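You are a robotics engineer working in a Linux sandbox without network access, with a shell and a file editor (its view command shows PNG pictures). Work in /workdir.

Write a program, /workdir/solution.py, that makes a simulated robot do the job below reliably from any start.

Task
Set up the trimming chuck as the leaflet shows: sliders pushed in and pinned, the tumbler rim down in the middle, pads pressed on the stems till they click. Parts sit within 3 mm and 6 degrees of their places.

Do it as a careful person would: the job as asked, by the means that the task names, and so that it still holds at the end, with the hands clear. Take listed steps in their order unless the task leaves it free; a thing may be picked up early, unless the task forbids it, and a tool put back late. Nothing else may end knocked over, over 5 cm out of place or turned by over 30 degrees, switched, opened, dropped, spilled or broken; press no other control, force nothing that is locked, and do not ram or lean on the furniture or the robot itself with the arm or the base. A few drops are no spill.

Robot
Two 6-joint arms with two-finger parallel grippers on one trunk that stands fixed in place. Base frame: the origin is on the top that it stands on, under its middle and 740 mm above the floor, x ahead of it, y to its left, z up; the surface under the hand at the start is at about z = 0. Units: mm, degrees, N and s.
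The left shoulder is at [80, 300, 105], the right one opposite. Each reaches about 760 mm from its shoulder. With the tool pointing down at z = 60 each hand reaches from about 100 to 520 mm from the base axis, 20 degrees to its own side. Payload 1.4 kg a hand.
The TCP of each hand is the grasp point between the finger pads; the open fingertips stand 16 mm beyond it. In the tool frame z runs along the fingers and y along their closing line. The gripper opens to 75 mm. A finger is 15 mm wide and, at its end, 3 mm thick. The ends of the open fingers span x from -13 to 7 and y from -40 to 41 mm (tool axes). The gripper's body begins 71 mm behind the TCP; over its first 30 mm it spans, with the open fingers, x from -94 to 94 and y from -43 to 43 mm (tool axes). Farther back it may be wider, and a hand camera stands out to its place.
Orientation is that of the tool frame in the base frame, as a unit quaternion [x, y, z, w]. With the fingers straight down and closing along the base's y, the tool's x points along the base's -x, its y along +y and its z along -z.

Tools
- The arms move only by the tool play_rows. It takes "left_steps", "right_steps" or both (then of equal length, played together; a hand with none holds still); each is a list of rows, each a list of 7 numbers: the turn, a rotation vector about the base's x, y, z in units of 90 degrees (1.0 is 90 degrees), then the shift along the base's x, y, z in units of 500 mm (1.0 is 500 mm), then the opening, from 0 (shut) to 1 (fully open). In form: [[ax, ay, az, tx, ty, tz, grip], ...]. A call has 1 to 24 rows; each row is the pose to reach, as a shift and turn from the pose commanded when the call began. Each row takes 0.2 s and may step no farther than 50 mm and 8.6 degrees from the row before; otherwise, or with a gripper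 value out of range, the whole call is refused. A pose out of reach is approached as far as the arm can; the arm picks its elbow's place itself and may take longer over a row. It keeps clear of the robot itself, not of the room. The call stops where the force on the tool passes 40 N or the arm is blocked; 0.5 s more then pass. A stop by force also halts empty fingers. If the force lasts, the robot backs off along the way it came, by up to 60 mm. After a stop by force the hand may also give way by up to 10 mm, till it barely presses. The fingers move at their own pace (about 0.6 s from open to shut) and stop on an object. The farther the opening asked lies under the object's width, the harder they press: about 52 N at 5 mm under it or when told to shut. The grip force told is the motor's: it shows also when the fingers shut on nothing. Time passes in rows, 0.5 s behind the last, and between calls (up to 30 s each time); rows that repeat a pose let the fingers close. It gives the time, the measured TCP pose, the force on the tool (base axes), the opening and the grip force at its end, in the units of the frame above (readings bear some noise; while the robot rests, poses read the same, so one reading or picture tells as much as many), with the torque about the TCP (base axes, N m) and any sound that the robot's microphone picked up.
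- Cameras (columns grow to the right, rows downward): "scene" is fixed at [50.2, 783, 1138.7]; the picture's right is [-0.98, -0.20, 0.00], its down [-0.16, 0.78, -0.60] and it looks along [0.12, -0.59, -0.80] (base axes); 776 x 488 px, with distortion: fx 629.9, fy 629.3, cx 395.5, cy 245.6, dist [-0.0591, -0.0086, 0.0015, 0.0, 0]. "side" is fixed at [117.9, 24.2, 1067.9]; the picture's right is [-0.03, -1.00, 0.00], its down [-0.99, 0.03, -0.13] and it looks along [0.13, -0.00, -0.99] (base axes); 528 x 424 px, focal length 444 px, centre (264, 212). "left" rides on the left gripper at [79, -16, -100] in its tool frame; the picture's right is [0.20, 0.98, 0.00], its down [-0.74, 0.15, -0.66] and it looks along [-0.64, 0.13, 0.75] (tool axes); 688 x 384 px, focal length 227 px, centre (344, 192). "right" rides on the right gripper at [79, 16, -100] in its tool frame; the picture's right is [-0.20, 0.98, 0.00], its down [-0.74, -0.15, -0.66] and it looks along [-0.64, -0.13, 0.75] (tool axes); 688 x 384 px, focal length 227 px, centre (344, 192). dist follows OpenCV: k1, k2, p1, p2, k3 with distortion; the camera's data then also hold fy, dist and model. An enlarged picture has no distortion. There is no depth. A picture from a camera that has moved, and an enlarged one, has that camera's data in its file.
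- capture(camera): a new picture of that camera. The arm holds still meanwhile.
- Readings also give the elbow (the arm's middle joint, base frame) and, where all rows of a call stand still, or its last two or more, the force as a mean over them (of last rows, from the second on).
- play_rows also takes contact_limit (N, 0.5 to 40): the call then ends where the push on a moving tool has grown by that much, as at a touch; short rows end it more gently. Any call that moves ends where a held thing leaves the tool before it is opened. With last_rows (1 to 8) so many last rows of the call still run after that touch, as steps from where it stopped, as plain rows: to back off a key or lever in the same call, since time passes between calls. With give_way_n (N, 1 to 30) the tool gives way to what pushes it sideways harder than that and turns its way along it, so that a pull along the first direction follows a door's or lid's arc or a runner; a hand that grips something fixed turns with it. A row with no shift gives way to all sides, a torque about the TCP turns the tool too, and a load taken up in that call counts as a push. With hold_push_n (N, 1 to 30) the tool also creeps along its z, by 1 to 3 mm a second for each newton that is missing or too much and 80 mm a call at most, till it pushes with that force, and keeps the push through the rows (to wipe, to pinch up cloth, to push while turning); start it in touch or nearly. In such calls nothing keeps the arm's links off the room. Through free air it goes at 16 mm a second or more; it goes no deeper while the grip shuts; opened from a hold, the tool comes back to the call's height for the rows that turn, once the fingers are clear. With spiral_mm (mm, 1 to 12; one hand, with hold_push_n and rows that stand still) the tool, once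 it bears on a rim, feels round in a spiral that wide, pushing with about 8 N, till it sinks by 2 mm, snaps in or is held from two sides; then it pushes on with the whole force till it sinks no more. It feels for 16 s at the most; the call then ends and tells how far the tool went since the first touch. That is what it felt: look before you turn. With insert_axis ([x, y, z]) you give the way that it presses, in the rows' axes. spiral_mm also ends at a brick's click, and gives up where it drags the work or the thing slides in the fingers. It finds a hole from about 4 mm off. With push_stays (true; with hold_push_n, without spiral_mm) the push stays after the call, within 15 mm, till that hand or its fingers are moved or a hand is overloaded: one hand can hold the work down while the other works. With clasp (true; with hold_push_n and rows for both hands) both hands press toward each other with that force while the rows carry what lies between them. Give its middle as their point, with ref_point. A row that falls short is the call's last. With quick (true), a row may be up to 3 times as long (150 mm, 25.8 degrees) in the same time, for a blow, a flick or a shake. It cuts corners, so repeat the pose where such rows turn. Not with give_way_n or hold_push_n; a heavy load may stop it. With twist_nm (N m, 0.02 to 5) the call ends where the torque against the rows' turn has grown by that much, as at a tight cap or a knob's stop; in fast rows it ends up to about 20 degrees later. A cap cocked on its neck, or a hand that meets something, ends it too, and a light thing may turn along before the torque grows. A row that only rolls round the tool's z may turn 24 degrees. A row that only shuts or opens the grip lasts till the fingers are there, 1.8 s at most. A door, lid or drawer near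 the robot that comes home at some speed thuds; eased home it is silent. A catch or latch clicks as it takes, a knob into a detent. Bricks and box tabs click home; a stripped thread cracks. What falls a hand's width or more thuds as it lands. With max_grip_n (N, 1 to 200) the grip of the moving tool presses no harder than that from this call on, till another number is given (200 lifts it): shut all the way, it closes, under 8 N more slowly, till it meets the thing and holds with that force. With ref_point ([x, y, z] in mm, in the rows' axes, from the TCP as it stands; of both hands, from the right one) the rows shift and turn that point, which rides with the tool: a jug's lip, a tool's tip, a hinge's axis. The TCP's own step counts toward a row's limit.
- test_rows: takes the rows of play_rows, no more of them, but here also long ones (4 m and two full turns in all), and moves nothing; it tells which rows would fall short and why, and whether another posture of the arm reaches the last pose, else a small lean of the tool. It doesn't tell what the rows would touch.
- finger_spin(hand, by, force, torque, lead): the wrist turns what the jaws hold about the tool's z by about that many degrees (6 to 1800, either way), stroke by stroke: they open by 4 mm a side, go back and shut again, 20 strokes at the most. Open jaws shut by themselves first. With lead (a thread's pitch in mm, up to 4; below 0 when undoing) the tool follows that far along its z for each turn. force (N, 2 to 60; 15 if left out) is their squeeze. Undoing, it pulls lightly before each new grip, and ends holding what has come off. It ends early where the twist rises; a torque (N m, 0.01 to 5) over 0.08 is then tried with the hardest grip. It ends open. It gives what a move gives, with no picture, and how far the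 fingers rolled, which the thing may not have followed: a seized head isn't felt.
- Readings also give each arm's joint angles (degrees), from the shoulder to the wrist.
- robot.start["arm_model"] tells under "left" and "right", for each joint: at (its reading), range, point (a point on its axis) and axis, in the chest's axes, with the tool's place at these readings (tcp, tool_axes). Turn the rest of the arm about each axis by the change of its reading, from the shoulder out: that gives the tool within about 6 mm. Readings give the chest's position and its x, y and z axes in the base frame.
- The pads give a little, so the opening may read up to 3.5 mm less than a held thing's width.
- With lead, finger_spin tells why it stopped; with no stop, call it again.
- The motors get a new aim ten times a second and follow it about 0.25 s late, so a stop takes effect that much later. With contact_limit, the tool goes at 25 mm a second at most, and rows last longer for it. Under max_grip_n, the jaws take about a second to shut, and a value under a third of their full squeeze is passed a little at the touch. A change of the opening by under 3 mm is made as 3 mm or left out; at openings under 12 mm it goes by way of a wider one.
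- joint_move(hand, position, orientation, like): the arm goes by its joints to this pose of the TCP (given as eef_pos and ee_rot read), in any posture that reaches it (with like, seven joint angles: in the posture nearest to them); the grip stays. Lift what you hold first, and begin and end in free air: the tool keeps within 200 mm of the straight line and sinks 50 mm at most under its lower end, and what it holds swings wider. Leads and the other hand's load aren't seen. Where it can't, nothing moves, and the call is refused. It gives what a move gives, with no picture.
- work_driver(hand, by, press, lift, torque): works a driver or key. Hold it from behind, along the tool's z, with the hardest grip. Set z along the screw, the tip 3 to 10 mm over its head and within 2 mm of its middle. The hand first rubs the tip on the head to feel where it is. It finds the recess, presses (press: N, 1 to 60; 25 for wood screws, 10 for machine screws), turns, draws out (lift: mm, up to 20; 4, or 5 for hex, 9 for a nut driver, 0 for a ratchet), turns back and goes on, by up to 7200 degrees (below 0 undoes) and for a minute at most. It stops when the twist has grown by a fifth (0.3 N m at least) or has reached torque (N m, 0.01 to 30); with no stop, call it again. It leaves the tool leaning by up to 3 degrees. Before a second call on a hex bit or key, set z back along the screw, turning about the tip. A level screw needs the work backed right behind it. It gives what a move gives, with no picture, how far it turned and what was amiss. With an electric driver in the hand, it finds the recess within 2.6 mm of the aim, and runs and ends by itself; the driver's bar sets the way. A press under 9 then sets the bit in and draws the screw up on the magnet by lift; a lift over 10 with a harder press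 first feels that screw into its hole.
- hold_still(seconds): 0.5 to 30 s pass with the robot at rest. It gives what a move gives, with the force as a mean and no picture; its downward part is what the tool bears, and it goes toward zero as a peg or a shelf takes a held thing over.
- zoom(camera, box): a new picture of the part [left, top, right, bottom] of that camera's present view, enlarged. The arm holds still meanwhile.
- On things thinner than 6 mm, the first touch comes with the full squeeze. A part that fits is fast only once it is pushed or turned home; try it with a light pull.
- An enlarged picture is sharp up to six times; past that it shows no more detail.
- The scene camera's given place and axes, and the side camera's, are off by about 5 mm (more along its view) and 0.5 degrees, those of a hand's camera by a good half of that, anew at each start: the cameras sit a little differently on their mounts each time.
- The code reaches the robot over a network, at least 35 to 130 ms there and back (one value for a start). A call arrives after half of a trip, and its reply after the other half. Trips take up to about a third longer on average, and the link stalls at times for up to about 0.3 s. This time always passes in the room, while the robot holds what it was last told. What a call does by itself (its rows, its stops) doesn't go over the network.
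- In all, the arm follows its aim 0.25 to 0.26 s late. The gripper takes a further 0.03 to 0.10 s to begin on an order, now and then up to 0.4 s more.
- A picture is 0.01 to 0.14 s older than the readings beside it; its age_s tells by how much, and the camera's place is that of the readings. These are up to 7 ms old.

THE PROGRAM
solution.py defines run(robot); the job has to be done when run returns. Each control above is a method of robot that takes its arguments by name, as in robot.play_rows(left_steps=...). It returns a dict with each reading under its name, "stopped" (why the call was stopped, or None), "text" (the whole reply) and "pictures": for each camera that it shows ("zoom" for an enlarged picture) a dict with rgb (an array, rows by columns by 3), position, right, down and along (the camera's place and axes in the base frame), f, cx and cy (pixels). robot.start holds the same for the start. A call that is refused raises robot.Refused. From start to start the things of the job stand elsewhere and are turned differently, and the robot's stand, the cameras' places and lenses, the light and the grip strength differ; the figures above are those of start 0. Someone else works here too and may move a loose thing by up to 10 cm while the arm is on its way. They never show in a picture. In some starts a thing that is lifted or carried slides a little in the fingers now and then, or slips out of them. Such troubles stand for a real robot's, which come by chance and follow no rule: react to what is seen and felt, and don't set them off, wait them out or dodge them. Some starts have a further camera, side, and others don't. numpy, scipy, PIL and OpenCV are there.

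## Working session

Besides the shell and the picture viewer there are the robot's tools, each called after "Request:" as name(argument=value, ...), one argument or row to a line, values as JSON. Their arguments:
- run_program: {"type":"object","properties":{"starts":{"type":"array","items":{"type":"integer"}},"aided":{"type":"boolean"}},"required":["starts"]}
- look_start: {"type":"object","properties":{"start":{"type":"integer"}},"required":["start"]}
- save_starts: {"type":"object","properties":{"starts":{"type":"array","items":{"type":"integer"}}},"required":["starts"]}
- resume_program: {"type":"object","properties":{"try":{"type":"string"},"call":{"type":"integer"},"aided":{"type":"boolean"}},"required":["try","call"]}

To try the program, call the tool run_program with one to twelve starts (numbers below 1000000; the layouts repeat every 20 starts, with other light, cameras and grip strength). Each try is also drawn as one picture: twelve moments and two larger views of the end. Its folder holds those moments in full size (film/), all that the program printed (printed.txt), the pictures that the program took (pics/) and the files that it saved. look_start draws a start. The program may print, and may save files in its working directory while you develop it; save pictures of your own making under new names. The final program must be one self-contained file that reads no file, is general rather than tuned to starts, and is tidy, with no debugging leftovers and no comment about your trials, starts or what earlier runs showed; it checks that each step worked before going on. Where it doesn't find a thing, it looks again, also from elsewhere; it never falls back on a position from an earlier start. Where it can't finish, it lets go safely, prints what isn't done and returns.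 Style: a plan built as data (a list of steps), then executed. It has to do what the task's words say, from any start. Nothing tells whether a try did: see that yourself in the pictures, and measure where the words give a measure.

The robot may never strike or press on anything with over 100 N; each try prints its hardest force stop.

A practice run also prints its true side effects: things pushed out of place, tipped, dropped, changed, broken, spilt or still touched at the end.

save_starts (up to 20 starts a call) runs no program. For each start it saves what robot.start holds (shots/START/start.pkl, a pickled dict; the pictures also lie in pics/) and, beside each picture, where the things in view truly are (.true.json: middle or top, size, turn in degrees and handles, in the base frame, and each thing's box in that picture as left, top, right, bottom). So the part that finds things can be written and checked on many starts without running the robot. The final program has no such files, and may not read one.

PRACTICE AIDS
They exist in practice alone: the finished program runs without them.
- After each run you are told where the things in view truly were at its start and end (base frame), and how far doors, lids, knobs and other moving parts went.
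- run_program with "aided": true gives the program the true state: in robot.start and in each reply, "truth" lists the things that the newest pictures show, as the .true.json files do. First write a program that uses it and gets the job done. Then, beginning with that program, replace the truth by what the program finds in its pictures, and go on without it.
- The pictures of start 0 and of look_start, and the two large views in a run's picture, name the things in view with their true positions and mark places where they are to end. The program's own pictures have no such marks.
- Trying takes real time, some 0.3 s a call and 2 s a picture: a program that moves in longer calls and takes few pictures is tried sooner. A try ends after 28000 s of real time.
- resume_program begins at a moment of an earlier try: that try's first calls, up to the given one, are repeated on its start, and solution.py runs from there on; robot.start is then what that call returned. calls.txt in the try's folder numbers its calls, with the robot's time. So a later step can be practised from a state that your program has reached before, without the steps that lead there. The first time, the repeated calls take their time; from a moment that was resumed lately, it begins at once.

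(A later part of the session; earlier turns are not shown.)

View /workdir/runs/041_start6/film.png

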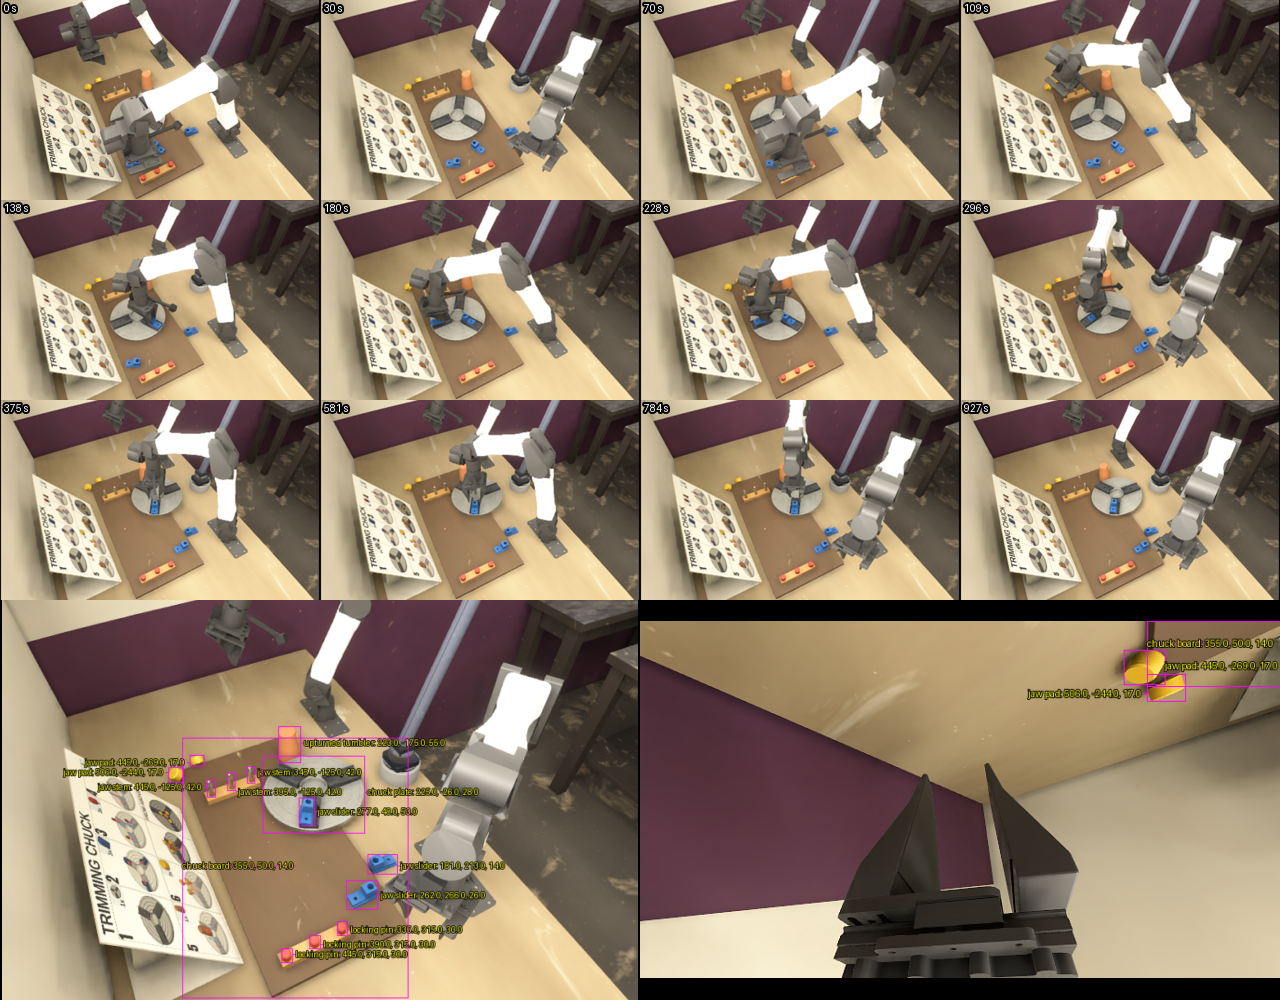

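```bash
cd /workdir; ls; wc -l src/*.py
```

```text
build.sh
drop.json
exp
final.sh
final_038.py
pics
resume.txt
runs
shots
solution.py
src
src_027
src_031
src_034
src_037
start0
tools
v
   136 src/a_geo.py
   353 src/b_fit.py
   132 src/c_shapes.py
   141 src/c_xparts.py
    86 src/d_cal.py
   277 src/e_find.py
   198 src/f_arm.py
   110 src/g_room.py
   328 src/h_cell.py
   221 src/i_plan.py
   331 src/j_work.py
    70 src/k_main.py
  2383 total
```

```bash
cd /workdir; cat src/j_work.py
```

```text
# ---------------------------------------------------------------- taking parts and setting them down

PINCH = np.array([0, 0, 9.0])
MISSES = np.array([(0, 0, 0), (0, 0, 0), (1.2, 0, 0), (-0.6, 1, 0), (-0.6, -1, 0)])


def pinched(kind, hold, seen):
    """A part's pose in the tool frame once the fingers have centred and squared it."""
    meant = inverse(hold.tool)
    change = motion(kind, meant, seen)
    step = np.r_[turn_vector(change) * Y, (carry(change, PINCH) - PINCH) * [1, 0, 1]]
    return moved(meant, step, PINCH)


class Fitter(Cell):
    """The cell's handiwork."""

    def __init__(self, robot):
        super().__init__(robot)
        self.oriented = self.reviewed = self.upset = False

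    def free_seats(self, kind):
        return [seat_goal(kind, seat) for seat in range(len(kind.seats)) if not self.seated(kind, seat)]

    def next_grasp(self, kind):
        """The best next move for a kind: a part to its seat or a stage nearer to it, or something else out of the way.

        What lies on the plate goes first, before more is built up round it."""
        self.search(KINDS)
        for part in self.loose(kind):
            if part.merit < 0.7 and (kind.tint or not is_upright(part.at)) or kind is PAD and part.facing < 0.3 and part.at[2, 2] < 0.5:
                self.revisit(part)
        if not self.loose(kind) and self.free_seats(kind):
            self.unseen = SEARCH_GRID
            self.search([kind])
        parts, goals = self.loose(kind), self.free_seats(kind)
        if not parts:
            raise Impasse(f"a {kind.name} is nowhere to be seen")
        parts = [part for part in parts if ground_under(part.middle()) == PLATE_TOP] or parts
        for part in parts:
            seat = seat_entered(kind, part.at)
            if seat is not None:
                parts, goals = [part], [seat_goal(kind, seat)]
                break
        planners = [Planner(self, part) for part in parts]
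        grasps = itertools.chain([assign(planners, goals)], (planner.by_stopovers(goals) for planner in planners),
                                 (self.aside(planner.part) for planner in planners if planner.is_cornered()),
                                 map(self.aside, self.in_the_way(parts, goals)))
        grasp = next(filter(None, grasps), None)
        if grasp is None:
            for part in parts:
                self.forget(part)
            for arm in self.arms:
                arm.caution = max(arm.caution - 6, -12)
            raise Setback(f"no hand can bring a {kind.name} to its place")
        return grasp

    def aside(self, part):
        """A grasp that takes a part to a free place, or None."""
        for roughly in (False, True):
            planner = Planner(self, part, roughly)
            goals = planner.level_places() if roughly else planner.stopovers(BOARD_SPOTS)
            grasp = planner.straight_to([goal for goal in goals if offset(part.kind, goal.at, part.at)[0] > 40])
            if grasp:
                return grasp
        return None

    def in_the_way(self, parts, goals):
        """The loose parts that lie near these parts or goals, the nearest first."""
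        def distance(other):
            places = [goal.landing[:3, 3] for goal in goals] + [part.middle() for part in parts if part is not other]
            return np.linalg.norm((places - other.middle())[:, :2], axis=1).min()

        return [other for other in sorted((part for kind in KINDS for part in self.loose(kind)), key=distance)
                if distance(other) < 100 and all(differ(other.kind, other.at, hole, 4, 8) for hole in other.kind.racked)]

    def take(self, grasp):
        """Closes a hand on a part. Gives False, with nothing touched, where a close look calls for a new plan."""
        arm, part, kind, hold, tool = grasp.arm, grasp.part, grasp.part.kind, grasp.hold, grasp.tool
        arm.grip = min(FULL_OPENING, hold.width + APPROACH_GAP)
        self.travel(arm, arm.calibration.joints(drawn_back(tool, STANDOFF)))
        for lowered in (False, True):
            planned = part.at
            there = self.study(arm, part) and part.seat is None and not differ(kind, planned, part.at, 8, 10)
            tool = motion(kind, planned, part.at) @ tool
            way = [drawn_back(tool, 0.5), drawn_back(tool, 15)]
            if not there or tightness(arm, way, hold.width, APPROACH_GAP - 2, self.obstacles(part), 0.8) == math.inf:
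                if lowered:
                    arm.back_off(-STANDOFF * arm.tool()[:3, 2])
                arm.mishaps += [grasp.tool] * (part not in self.parts)
                return False
            if not lowered:
                arm.glide(drawn_back(tool, 24), rest=0)
                arm.sag = 0.5 * (arm.meant - arm.q)
                arm.glide(tool, 4)
        if np.linalg.norm(carry(arm.tool(), PINCH) - carry(tool, PINCH)) > 1.8:
            arm.settle(tool, carry(tool, PINCH), 1.2)
        in_hand = pinched(kind, hold, inverse(arm.tool()) @ part.at)
        self.reviewed = False
        arm.set_grip(0, max_grip_n=kind.squeeze)
        print('   closed',arm.opening,arm.reply[arm.side+'_grip_force'],(in_hand@hold.tool)[:3,3])  #DBG
        if not (-13 if hold.askew else -5) < arm.opening - hold.width < 3 + kind.taper:
            part.views = []
            arm.set_grip(hold.width + APPROACH_GAP)
            raise Setback(f"the fingers didn't close on the {kind.name}")
        arm.load, part.holder, part.in_hand = part, arm, in_hand
        part.width, part.askew, part.clicked, part.slipped = hold.width, hold.askew, False, False
        return True

    def regard(self, arm, *points):
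        """Looks at the held part, and at some points beside it, to learn just how it sits in the fingers."""
        part, kind = arm.load, arm.load.kind
        if not arm.still_holds():
            raise Setback(f"the {kind.name} has slipped out")
        wide, close = self.look(arm, np.vstack([part.corners(), *points]))
        tool, views = arm.tool(), [self.screened(close, part)]
        pivot, expected = carry(tool, PINCH), part.place()
        fit = refit(kind, expected, views, belief((0.3, 2, 0.3), (1, 0.25, 0.7), tool[:3, :3]), 2, pivot)
        if fit.support < 0.78:
            prior = belief((0.5, 8, 0.5), (3, 0.4, 3), tool[:3, :3])
            slid = [moved(expected, np.r_[tool[:3, 1] * math.radians(degrees), tool[:3, :3] @ (x, 0, z)], pivot)
                    for degrees in (0, -15, 15) for x, z in ((0, 0), (-5, 0), (5, 0), (0, 6), (0, 12))]
            other = max((refit(kind, at, views, prior, 3, pivot) for at in slid), key=lambda fit: fit.support * fit.count ** 0.3)
            fit = other if other.support > fit.support + 0.12 else fit
        ch=inverse(tool)@motion(kind,expected,fit.at)@tool; print('   regard %.2f'%fit.support,fit.count,carry(ch,PINCH)-PINCH,np.degrees(turn_vector(ch)),'trim',LOG[-1]['views'][0].camera[:3,3]-LOG[-1]['guess'][:3,3])  #DBG
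        LOG[-1]['fitted']=[(kind.name,fit.at)]  #DBG
        if fit.support > 0.45 and not part.askew:
            part.in_hand = inverse(tool) @ fit.at
        self.notice(wide)

    def tool_for(self, arm, at):
        """The tool's pose at which its load has this pose."""
        return motion(arm.load.kind, arm.load.place(), at) @ arm.tool()

    def bring(self, arm, goals):
        """Carries the load to a little above one of the goals, and gives that goal; None where it gets to none."""
        part = arm.load
        for _ in range(4):
            planner, hold = Planner(self, part), Hold(inverse(part.in_hand), part.width, 0, part.askew)
            tools, aims, choice = planner.ways_to_put(arm, hold, planner.free(goals))
            if choice.best[0] == math.inf:
                print('   cannot bring',len(goals),len(planner.free(goals)),choice.bound)  #DBG
                return None
            tool, goal = tools[choice.best[1]], aims[choice.best[1]]
            self.travel(arm, arm.calibration.joints(shifted(tool, goal.way()[1])))
            self.regard(arm)
            distance, degrees = apart(tool, self.tool_for(arm, goal.at))
            if distance < 3 and degrees < 4 and planner.free([goal]):
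                return goal
        return None

    def set_down(self, arm, goal):
        """Lowers the load from above a goal till it rests there."""
        arm.glide(self.tool_for(arm, shifted(goal.at, 10 * Z)), 5, 0)
        arm.sag = 0.5 * (arm.meant - arm.q)
        arm.glide(self.tool_for(arm, goal.at), 2)
        arm.press(self.tool_for(arm, goal.at), arm.load.in_hand[:3, 3], -1.5 * Z)
        arm.relax()

    def insert(self, arm, goal):
        """Lowers the load from above a goal into its mouth, and on to the landing."""
        part, kind = arm.load, arm.load.kind
        for miss in MISSES:
            landing = shifted(goal.landing, miss)
            above, mouth = shifted(landing, (goal.depth + 7) * Z), shifted(landing, (goal.depth + 2.5) * Z)
            if part.place()[2, 3] > above[2, 3] + 20:
                arm.glide(self.tool_for(arm, shifted(above, 8 * Z)), 7, 0)
            arm.approach(self.tool_for(arm, above), above[:3, 3], 0.8)
            self.regard(arm, mouth[:3, 3] - 6 * Z)
            arm.settle(self.tool_for(arm, mouth), mouth[:3, 3], 0.7)
            tool = self.tool_for(arm, landing)
            arm.glide(tool, max(1.8, goal.depth / 10))
            print('     slid',arm.tool()[:3,3]-tool[:3,3])  #DBG
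            if arm.press(tool, part.in_hand[:3, 3], -min(kind.pushes[0], 5) * Z) < goal.depth - 2.5:
                return
            arm.relax()
            arm.back_off(8 * Z, 3, 0)
        self.give_up(kind, goal)

    def drive(self, arm, goal):
        """Pushes the load, which is on its way into a seat, home.

        One that stays well short is taken out again, unless it snaps on: that would pull out what it sits on."""
        part, kind = arm.load, arm.load.kind
        way_out = kind.way_out(goal.seat)
        along, bearing = -unit(way_out), -2.5 * Z * bool(kind.slide)
        for push in kind.pushes:
            tool = shifted(arm.tool(), along * (along @ (goal.at - part.place())[:3, 3]))
            if kind.slide:
                arm.relax()
                arm.follow(arm.line(tool, 3), lead=arm.lead_for(bearing, part.middle_in_hand(), arm.q))
            arm.press(tool, PINCH, push * along, bearing)
            if part.clicked or not kind.clicks:
                self.pressed.add((kind, goal.seat))
            elif push < kind.pushes[-1]:
                continue
            arm.relax()
            self.regard(arm)
            print('   held at',(inverse(goal.at)@part.place())[:3,3])  #DBG
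            short = along @ (goal.at - part.place())[:3, 3]
            if short < (1.4 if push < kind.pushes[-1] else 3.5) or kind.clicks and (part.clicked or short < kind.depth - 3):
                return
        arm.back_off(way_out * (1 + 2 / np.linalg.norm(way_out)) - (part.place() - goal.at)[:3, 3], 3)
        self.give_up(kind, goal)

    def give_up(self, kind, goal):
        """Ends a try to put a part in. Where a pin won't go, its slider is to be pushed in anew."""
        if kind is PIN and goal.seat is not None and self.seated(SLIDER, goal.seat):
            self.pressed.discard((SLIDER, goal.seat))
            self.seated(SLIDER, goal.seat).seat = None
        raise Setback(f"the {kind.name} didn't go in")

    def let_go(self, arm, goal):
        """Opens the hand, draws it back, and looks where the part has come to rest."""
        part = arm.load
        part.at = part.place() if goal.depth else goal.settled
        arm.load, part.holder, part.views = None, None, []
        arm.set_grip(part.width + RELEASE_GAP)
        arm.back_off(-35 * arm.tool()[:3, 2])
        if self.hidden(part, arm.camera()) > self.hidden(part, shifted(part.at, 200 * Z)) + 0.3:
            self.revisit(part)
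        else:
            self.study(arm, part)

    def put(self, arm, *choices):
        """Puts the load at a goal out of the first choice that it can get to, else down anywhere."""
        part = arm.load
        seat = seat_entered(part.kind, part.place())
        if seat is not None:
            goal = seat_goal(part.kind, seat)
        else:
            if self.obstacles().hand_room(arm, arm.q, part.width, part.skin_in_hand()) < 8:
                arm.back_off(LIFT * Z, 6, 0)
            planner = Planner(self, part)
            choices += (planner.stopovers(PLATE_SPOTS + BOARD_SPOTS), planner.level_places())[part.askew:]
            goal = next(filter(None, (self.bring(arm, goals) for goals in choices)), None)
            if goal is None:
                raise Setback(f"there is no place for the {part.kind.name}")
            print(' put',part.kind.name,goal.seat,goal.at[:3,3],'tilt %.0f'%angle(goal.at[:3,2],Z))  #DBG
            (self.insert if goal.depth else self.set_down)(arm, goal)
        if goal.seat is not None:
            self.drive(arm, goal)
        self.let_go(arm, goal)

    def recover(self):
        """After a setback: finds out whether a hand has lost its part, gets empty hands clear, and looks again."""
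        for arm in self.arms:
            if arm.is_parked() or not self.oriented:
                continue
            arm.mishaps.append(arm.tool())
            if arm.load:
                arm.set_grip(0)
                if arm.still_holds():
                    continue
                print(f"The {arm.load.kind.name} has slipped out of the {arm.side} hand.")
                self.forget(arm.load)
                arm.load = None
            arm.set_grip(max(arm.grip, arm.opening + RELEASE_GAP))
            if self.obstacles().hand_room(arm, arm.q, arm.opening) < 12:
                arm.back_off(-35 * arm.tool()[:3, 2])
            self.notice(self.look(arm)[0])

    # ------------------------------------------------------------ the steps of the job

    def take_stock(self):
        """Finds the chuck and all parts."""
        if not self.oriented:
            self.get_bearings()
            self.oriented = True
        self.search(KINDS)
        self.wary = False

    def mount(self, kind):
        """Brings one more part of a kind to its seat, or the work a move nearer to that."""
        for arm in self.arms:
            if arm.load:
                again = arm.load.kind is kind and sum(apart(arm.tool(), old)[0] < 70 for old in arm.mishaps) < 3
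                return self.put(arm, self.free_seats(kind) if again else [])
        grasp = self.next_grasp(kind)
        print(' take',grasp.part.kind.name,grasp.part.middle(),grasp.arm.side,'to',grasp.goal.seat,'cost %.1f lean %.0f'%(grasp.cost,angle(grasp.hold.tool[:3,2],-Z)))  #DBG
        if self.take(grasp):
            self.put(grasp.arm, [grasp.goal], self.free_seats(kind) if grasp.part.kind is kind else [])

    def review(self):
        """Looks the whole chuck over from two sides, and once more at any part that doesn't show as it should."""
        views = []
        for _ in range(2):
            arm, q = self.vantage(np.array([0, 0, 70.0]), 95, avoid=[view.hand[1] for view in views])
            if arm is None:
                raise Setback("there is no view of the chuck")
            self.travel(arm, q)
            views.append(self.look(arm, np.vstack([part.corners() for part in self.parts if part.seat is not None]))[1])
        for part in [part for part in self.parts if part.seat is not None]:
            kind, home = part.kind, part.kind.seats[part.seat]
            fit = refit(kind, part.at, [self.screened(view, part) for view in views], belief(1, 1), 2)
            print('   review',kind.name,part.seat,'%.2f'%fit.support,fit.count,(inverse(home)@fit.at)[:3,3],'%.1f'%offset(kind,home,fit.at)[1])  #DBG
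            bears_pad = kind is STEM and self.seated(PAD, part.seat)
            if not bears_pad and (fit.support < 0.6 or differ(kind, fit.at, home, 2.2, 4.5)):
                self.revisit(part)
        self.reviewed = True

    def revisit(self, part):
        """Studies a part from where it shows best."""
        arm, q = self.vantage(part.middle(), 80, watch=part)
        if arm is None:
            raise Setback(f"there is no view of a {part.kind.name}")
        self.travel(arm, q)
        self.study(arm, part)

    def empty_hands(self):
        """Puts what a hand still holds in a free place."""
        for arm in self.arms:
            if arm.load:
                self.put(arm)

    def release(self):
        """Lowers what a hand still holds till it is about to touch something, and lets it go there."""
        for arm in self.arms:
            if arm.load:
                part, obstacles = arm.load, self.obstacles()
                down = arm.line(shifted(arm.tool(), -200 * Z), 3, whole=False)
                arm.follow(list(itertools.takewhile(lambda q: obstacles.hand_room(arm, q, part.width, part.skin_in_hand()) > 0, down)))
                self.let_go(arm, Goal(part.place(), LIFT))

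    def withdraw(self):
        """Takes the hands clear of the work."""
        for arm in self.arms:
            arm.grip = FULL_OPENING if arm.is_parked() else arm.grip
            self.park(arm)
```

```bash
cd /workdir; cat src/h_cell.py
```

```text
# ---------------------------------------------------------------- the robot at its table

UNSEEN = Shape([box((-300, 170), (-480, 480), (0, 98))])
SEARCH_GRID = np.array(list(itertools.product(np.arange(-275, 180, 35.0), np.arange(-455, 440, 35.0), (24,))))
FIRST_VIEWS = [(320, 90, 45), (300, 200, 30), (270, 40, 55), (350, 150, 60), (230, 150, 30), (300, 0, 70)]


class Cell:
    """The arms, and what is known of the things on the table."""

    def __init__(self, robot):
        self.robot = robot
        self.arms = [Arm(robot, "left"), Arm(robot, "right")]
        self.parts = [Part(STEM, at, 0.5, []) for at in STEM.racked]
        self.leaflet = pose(None, (145, 0, 0))
        self.unseen, self.last_loss = SEARCH_GRID, None
        self.wary = True
        self.pressed = set()

    def of_kind(self, kind):
        return [part for part in self.parts if part.kind is kind]

    def loose(self, kind):
        return [part for part in self.of_kind(kind) if part.seat is None and not part.holder]

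    def seated(self, kind, seat):
        return next((part for part in self.of_kind(kind) if part.seat == seat), None)

    def obstacles(self, *without, blanket=False):
        feet = [arm.calibration.foot() * [1, 1, 0] for arm in self.arms if arm.calibration.sightings]
        placed = [(TABLE, HERE, 0), (FIXTURE, HERE, 0), (RING, HERE, 0), (LEAFLET, self.leaflet, 4)]
        base = next(arm.calibration.base for arm in self.arms if arm.calibration.sightings)
        placed += [(ARM_BASE, pose(base[:3, :3], foot), 0) for foot in feet]
        placed.append((CAMERA_POLE, pose(base[:3, :3], np.mean(feet, 0) - 60 * base[:3, 0]) if len(feet) == 2 else base, 0))
        placed += [(part.kind.shape, part.at, part.doubt()) for part in self.parts if not part.holder and part not in without]
        return Obstacles(placed + [(UNSEEN, HERE, 0)] * (self.wary or blanket))

    def travel(self, arm, goal, rest=1):
        """Takes an arm through free air to these readings; the other arm makes way first."""
        for other in self.arms:
            if other is not arm:
                self.park(other)
        self.swing(arm, goal, rest)

    def park(self, arm):
        if not arm.is_parked():
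            self.swing(arm, PARKED[arm.side], 0)

    def swing(self, arm, goal, rest):
        path = route(arm, goal, self.obstacles(), self.obstacles(blanket=True))
        if path is None:
            arm.mishaps.append(arm.tool(goal))
            raise Setback(f"no free way for the {arm.side} arm")
        arm.trim, arm.sag = HERE, np.zeros(6)
        arm.follow(path, rest)

    def screened(self, view, *without):
        """A view that knows what may stand in front of these parts."""
        parts = [(part.kind.shape, part.place(), 0.3) for part in self.parts if part not in without]
        return view.behind(view.hand, (LEAFLET, self.leaflet, 0), *parts)

    def placed(self, view, arm):
        view.camera, view.cast = arm.camera(), arm.cast
        view.hand = (hand_shape(round(arm.width())), arm.tool(), 1.0)
        return self.screened(view)

    def picture(self, arm, box=None):
        if box is None:
            return self.placed(View(self.robot.capture(camera=arm.side)["pictures"][arm.side]), arm)
        return self.placed(View(self.robot.zoom(camera=arm.side, box=box)["pictures"]["zoom"]), arm)

    def close_up(self, arm, wide, points):
        """An enlarged picture of the part of a wide one that holds these points."""
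        pixels = wide.project(points)
        size = np.array([wide.width, wide.height])
        half = size * np.clip((np.ptp(pixels, axis=0) / size).max() * 0.6, 1 / 12, 0.5)
        middle = np.clip((pixels.min(0) + pixels.max(0)) / 2, half, size - half)
        return self.picture(arm, np.r_[middle - half, middle + half].round().astype(int).tolist())

    def look(self, arm, closely=None):
        """A wide picture, and an enlarged one of some points if asked; the fixture in them tells where the hand is."""
        views = [self.picture(arm)]
        if closely is not None:
            views.append(self.close_up(arm, views[0], closely))
        guess = views[0].camera
        prior = np.linalg.inv(4 * arm.calibration.doubt(arm.q))
        for reaches in ([5, 3, 2], [12, 9, 6, 4, 3, 2]):
            fit = fit_edges(FIXTURE, HERE, views[:1], prior, reaches, guess[:3, 3])
            if fit.support > 0.68:
                break
        else:
            start = climb(functools.partial(shade_match, views[0], PLATE_SHADES), HERE, guess[:3, 3], 1.5, 5)
            other = fit_edges(FIXTURE, start, views[:1], prior / 4, [6, 4, 3, 2], guess[:3, 3], HERE)
            fit = other if other.count > max(400, 1.2 * fit.count) else fit
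        if fit.count > 80 and fit.support > 0.55:
            if closely is not None:
                fit = fit_edges(FIXTURE, fit.at, views, prior, [4, 2.5], guess[:3, 3], HERE)
            camera = inverse(fit.at) @ guess
            arm.calibration.learn(arm.q, camera, fit.information)
            arm.trim = camera @ inverse(arm.calibration.camera(arm.q)[0])
            views = [self.placed(view, arm) for view in views]
        LOG.append(dict(what='look',side=arm.side,q=arm.q,views=views,fit=fit,guess=guess,reply=arm.reply,tool=arm.tool(),width=arm.width(),n=self.robot.n,parts=[(p.kind.name,p.place(),p.merit,p.seat,bool(p.holder)) for p in self.parts]))  #DBG
        return views

    def hidden(self, part, camera):
        """The share of a part that other parts hide from a camera."""
        points = carry(part.at, part.kind.skin[::3])
        return np.any([other.kind.shape.hides(carry(inverse(other.at), points), carry(inverse(other.at), camera[:3, 3]), -0.5)
                       for other in self.parts if other is not part and not other.holder], 0).mean()

    def vantage(self, point, distance, arms=None, avoid=(), watch=None):
        """An arm, and readings at which its camera sees the point from about this far below the tool.

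        It keeps to other headings than the tool poses to avoid, and sees as much as it can of a part to watch."""
        options = []
        for arm, heading, lean in itertools.product(arms or self.arms, range(0, 360, 15), (-15, -5, 5, 15, 25, 35)):
            tool = hand_pose(point, heading, lean)
            for farther in (0, 25, 50):
                q = arm.joints(shifted(tool, -(distance + farther) * tool[:3, 2]))
                if q is not None and not any(apart(arm.tool(q), other)[1] < 40 for other in avoid):
                    cost = abs(q - arm.q).sum() + abs(q[5]) / 2 + abs(lean) / 12 + farther / 20 + 2 / slack(arm.side, q)
                    options.append((cost + 1.5 * arm.is_parked(), arm, q))
        obstacles, best = self.obstacles(), (math.inf, None, None)
        for cost, arm, q in sorted(options, key=lambda option: option[0])[:250]:
            if cost < best[0] and watch:
                camera = arm.tool(q) @ arm.calibration.mount
                face_on = abs(unit(camera[:3, 3] - point) @ watch.at[:3, 2])
                askew = {PAD: 0.5 - face_on, STEM: face_on - 0.4 - watch.at[2, 2]}.get(watch.kind, 0)
                cost += 20 * (self.hidden(watch, camera) + max(0, askew))
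            if cost < best[0] and obstacles.hand_room(arm, q, arm.grip) >= 8:
                best = (cost, arm, q)
        return best[1:]

    def meet_fixture(self, arm):
        """Finds the fixture with an arm's camera, and learns how the arm and the camera truly stand."""
        s = 1 if arm.side == "left" else -1
        for x, y, heading in FIRST_VIEWS:
            arm.follow([joints_for(arm.side, hand_pose((x, s * y, 155), -s * heading, 8))])
            view = self.picture(arm)
            fit = find_fixture(view.behind(view.hand))
            if fit.support > 0.62 and fit.count > 600:
                break
        else:
            raise Setback("the chuck plate was not found")
        camera = inverse(fit.at) @ arm.camera()
        yaw = about(Z, -math.degrees(math.atan2(fit.at[1, 0], fit.at[0, 0])))
        arm.calibration.restart(pose(yaw, -yaw @ fit.at[:3, 3] * [1, 1, 0]))
        arm.calibration.learn(arm.q, camera, fit.information)
        wides, fingers = [], []
        for point in (None, (-40, 70 * s, 28), (30, 10 * s, 28), (-70, -10 * s, 28)):
            if point is not None:
                q = self.vantage(point, 115, [arm], [view.camera @ inverse(arm.calibration.mount) for view in wides])[1]
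                if q is None:
                    continue
                self.swing(arm, q, 1)
            wide, close = self.look(arm, carry(arm.tool(), box((7,), (-52, 52), (-25, 25))))
            wides.append(wide)
            fingers.append(close.behind())
            fingers[-1].camera = camera_mount(arm.side)
            fit = find_fingers(fingers)
            arm.calibration.mount = inverse(fit.at) @ camera_mount(arm.side)
            arm.calibration.solve()
        print('fingers %.2f'%fit.support,(inverse(fit.at)@camera_mount(arm.side))[:3,3]-camera_mount(arm.side)[:3,3])  #DBG
        if fit.support < 0.5:
            raise Setback(f"the {arm.side} camera doesn't show its fingers")
        arm.cast = plate_colour(wides)
        for view in wides:
            view.cast = arm.cast
        return wides

    def get_bearings(self):
        """Calibrates both arms on the fixture, and finds the leaflet."""
        for arm in self.arms:
            arm.rebase(4)
            arm.follow([PARKED[arm.side]], 0)
        wides = []
        for arm in self.arms:
            wides += self.meet_fixture(arm)
            if arm is self.arms[0]:
                self.park(arm)
        self.leaflet = find_leaflet([view.behind(view.hand) for view in wides]).at
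        for view in wides[1:4] + wides[5:]:
            self.notice(view)
            self.unseen = self.unseen[~self.covered(view, 330)]

    # ------------------------------------------------------------ keeping track of the parts

    def notice(self, view, *studied):
        """Brings the loose parts up to date with a wide picture."""
        for kind in KINDS:
            if kind.tint is None:
                continue
            verdicts = {part: self.verdict(part, view) for part in self.loose(kind) if part not in studied}
            doubted = [part for part, verdict in verdicts.items() if verdict != "fine"]
            for pixel in patches(kind, self.screened(view, *doubted)):
                known = next((part for part in doubted if covers(kind, part.at, view, pixel)), None)
                self.identify(kind, view, pixel, known, 3)
                doubted = [part for part in doubted if part is not known]
            for part in doubted:
                if verdicts[part] == "gone":
                    print('   gone',kind.name,part.middle())  #DBG
                    self.forget(part)
            surplus = len(self.of_kind(kind)) - len(kind.seats)
            if surplus > 0:
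                weakest = sorted(self.loose(kind), key=lambda part: part.merit + (part in studied))[:surplus]
                self.parts = [part for part in self.parts if part not in weakest or part.merit > 0.65]

    def verdict(self, part, view):
        """What a view says of a loose part: that it is fine, gone, or worth a new fit."""
        distance = distance_to(view, part.middle())
        if distance > 380 or not view.inside(view.project(part.middle()), 8):
            return "fine"
        agreement, share = colour_agreement(part.kind, part.at, self.screened(view, part))
        if share < 0.6:
            return "fine"
        news = all(angle(part.middle() - view.camera[:3, 3], part.middle() - old.camera[:3, 3]) > 20
                   or distance < 0.8 * distance_to(old, part.middle()) for old in part.views)
        unsure = part.merit < 0.75 or not is_upright(part.at)
        return "gone" if agreement < 0.2 else "unsure" if agreement < 0.5 or (unsure and news) else "fine"

    def identify(self, kind, view, pixel, known, tries):
        """Fits a part to a patch of its colour, along with its earlier views where it hasn't moved since."""
        views = [view]
        guesses = guesses_for(kind, self.screened(view, known), pixel, tries)
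        at, score = best_fit(kind, guesses + [known.at] if known else guesses, [self.screened(view, known)])
        if known and known.views:
            both = views + sorted(known.views, key=lambda old: distance_to(old, known.middle()) / old.f ** 0.5)[:2]
            joint_at, joint_score = best_fit(kind, [at, known.at, *guesses], [self.screened(v, known) for v in both])
            if joint_score > score - 0.17:
                at, score, views = joint_at, joint_score, both
        print('   id',kind.name,'known' if known else 'new',carry(at,kind.shape.middle).round(),'tilt %.0f merit %.2f views %d'%(angle(at[:3,2],Z),score,len(views)))  #DBG
        if known:
            if score > min(0.45, known.merit):
                self.refitted(known, at, score, views)
        elif score > 0.45 and all(offset(kind, at, part.place())[0] > kind.painted.radius for part in self.of_kind(kind)):
            self.parts.append(Part(kind, at, score, views))

    def refitted(self, part, at, score, views):
        """Takes a new fit of a part. A pad looks alike both ways up but for its hole, so all that was seen of that counts."""
        if part.kind is PAD:
            facing = part.facing * (at[:3, 2] @ part.at[:3, 2]) / 2 + hole_side(at, self.screened(views[0], part))
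            part.facing, at = abs(facing), at if facing >= 0 else at @ pose(about(X, 180), 20 * Z)
        if part.kind is STEM and at[2, 2] < 0.5:
            at = shifted(at, np.clip(-height_over_ground(STEM, at), 0, 2.5) * Z)
        part.at, part.merit, part.views = at, score, views

    def forget(self, part):
        """Gives a part up as lost; the search for it will begin where it last was."""
        self.unseen, self.last_loss = SEARCH_GRID, part.middle()
        self.parts.remove(part)

    def spot_stems(self, arm, wide):
        """Looks closely at whatever may be a stem in a wide picture, and once more from another side."""
        known = list(self.parts)
        for pixel in patches(STEM, self.screened(wide))[:4]:
            place = wide.at_height(pixel, 24)
            close = self.close_up(arm, wide, place + box((-36, 36), (-36, 36), (0,)))
            LOG.append(dict(what='spot',views=[close],fit=Fit(HERE),reply=arm.reply,tool=arm.tool(),width=arm.width(),n=self.robot.n,place=place,parts=[(p.kind.name,p.place(),p.merit,p.seat,bool(p.holder)) for p in self.parts]))  #DBG
            self.identify(STEM, close, close.project(place), None, 6)
        for part in [part for part in self.of_kind(STEM) if part not in known]:
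            arm, q = self.vantage(part.middle(), 80, avoid=[wide.hand[1]], watch=part)
            part.merit = 0
            if arm and self.missing([STEM]):
                self.travel(arm, q)
                close = self.close_look(arm, part)[1]
                self.identify(STEM, close, close.project(part.middle()), part, 6)
            if part.merit < 0.53 or len(part.views) < 2:
                self.parts.remove(part)

    def missing(self, kinds):
        return [kind for kind in kinds if sum(part.merit >= 0.5 for part in self.of_kind(kind)) < len(kind.seats)]

    def search(self, kinds):
        """Looks round till all parts of these kinds are known: first at the board, or where one was lost."""
        while self.missing(kinds) and len(self.unseen):
            beyond = (np.maximum(abs(self.unseen[:, :2]) - BOARD_HALF, 0) if self.last_loss is None
                      else (self.unseen - self.last_loss)[:, :2])
            weights = np.exp(-np.linalg.norm(beyond, axis=1) / 70)
            spacing = np.linalg.norm(self.unseen[:, None] - self.unseen, axis=2)
            best = (np.exp(-(spacing / 90) ** 2) @ weights).argmax()
            point = self.unseen[best]
            self.unseen = self.unseen[spacing[best] > 30]
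            arm, q = self.vantage(point, 125)
            print('  search',point,arm and arm.side,len(self.unseen),[k.name for k in self.missing(kinds)])  #DBG
            if arm:
                self.travel(arm, q)
                wide = self.look(arm)[0]
                self.notice(wide)
                if self.missing([STEM]):
                    self.spot_stems(arm, wide)
                self.unseen = self.unseen[~self.covered(wide, 250 if self.missing([STEM]) else 330)]

    def covered(self, view, distance):
        """Which of the places yet to be searched a view shows from near enough."""
        return self.screened(view).shows(self.unseen, 14) & (np.linalg.norm(self.unseen - view.camera[:3, 3], axis=1) < distance)

    def close_look(self, arm, part):
        return self.look(arm, part.middle() + box(*[np.array([-1, 1]) * (0.6 * part.kind.shape.radius + 8)] * 3))

    def study(self, arm, part):
        """Looks closely at a part that lies before the hand; tells whether it is there, and forgets it if not.

        It counts as seated once it has been pressed home and is seen to be there."""
        kind = part.kind
        wide, close = self.close_look(arm, part)
        at, score = best_fit(kind, [part.at], [self.screened(close, part)])
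        if score > 0.74 and (is_upright(at) or kind is STEM and at[2, 2] > 0.99):
            self.refitted(part, at, score, [close])
        else:
            part.merit = min(part.merit, 0.4)
            for view in (close, wide):
                pixel = next((p for p in patches(kind, self.screened(view, part)) if covers(kind, part.at, view, p)),
                             None if kind.tint else view.project(part.middle()))
                if pixel is not None and part.merit < 0.7:
                    self.identify(kind, view, pixel, part, 7)
            if part.merit < min(0.7, score - 0.1):
                self.refitted(part, at, score, [close])
        seat = seat_entered(kind, part.at)
        home = (kind, seat) in self.pressed and not differ(kind, part.at, kind.seats[seat], 2.2, 4.5)
        part.seat = seat if home else None
        print('   study',kind.name,part.middle(),'tilt %.0f merit %.2f'%(angle(part.at[:3,2],Z),part.merit),'first %.2f'%score,'' if seat is None else 'seat %d %s %s %.1f'%(seat,home,(inverse(kind.seats[seat])@part.at)[:3,3],offset(kind,part.at,kind.seats[seat])[1]))  #DBG
        LOG[-1]['fitted']=[(kind.name,part.at)]  #DBG
        if part.merit <= 0.5:
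            self.forget(part)
        self.notice(wide, part)
        return part in self.parts
```

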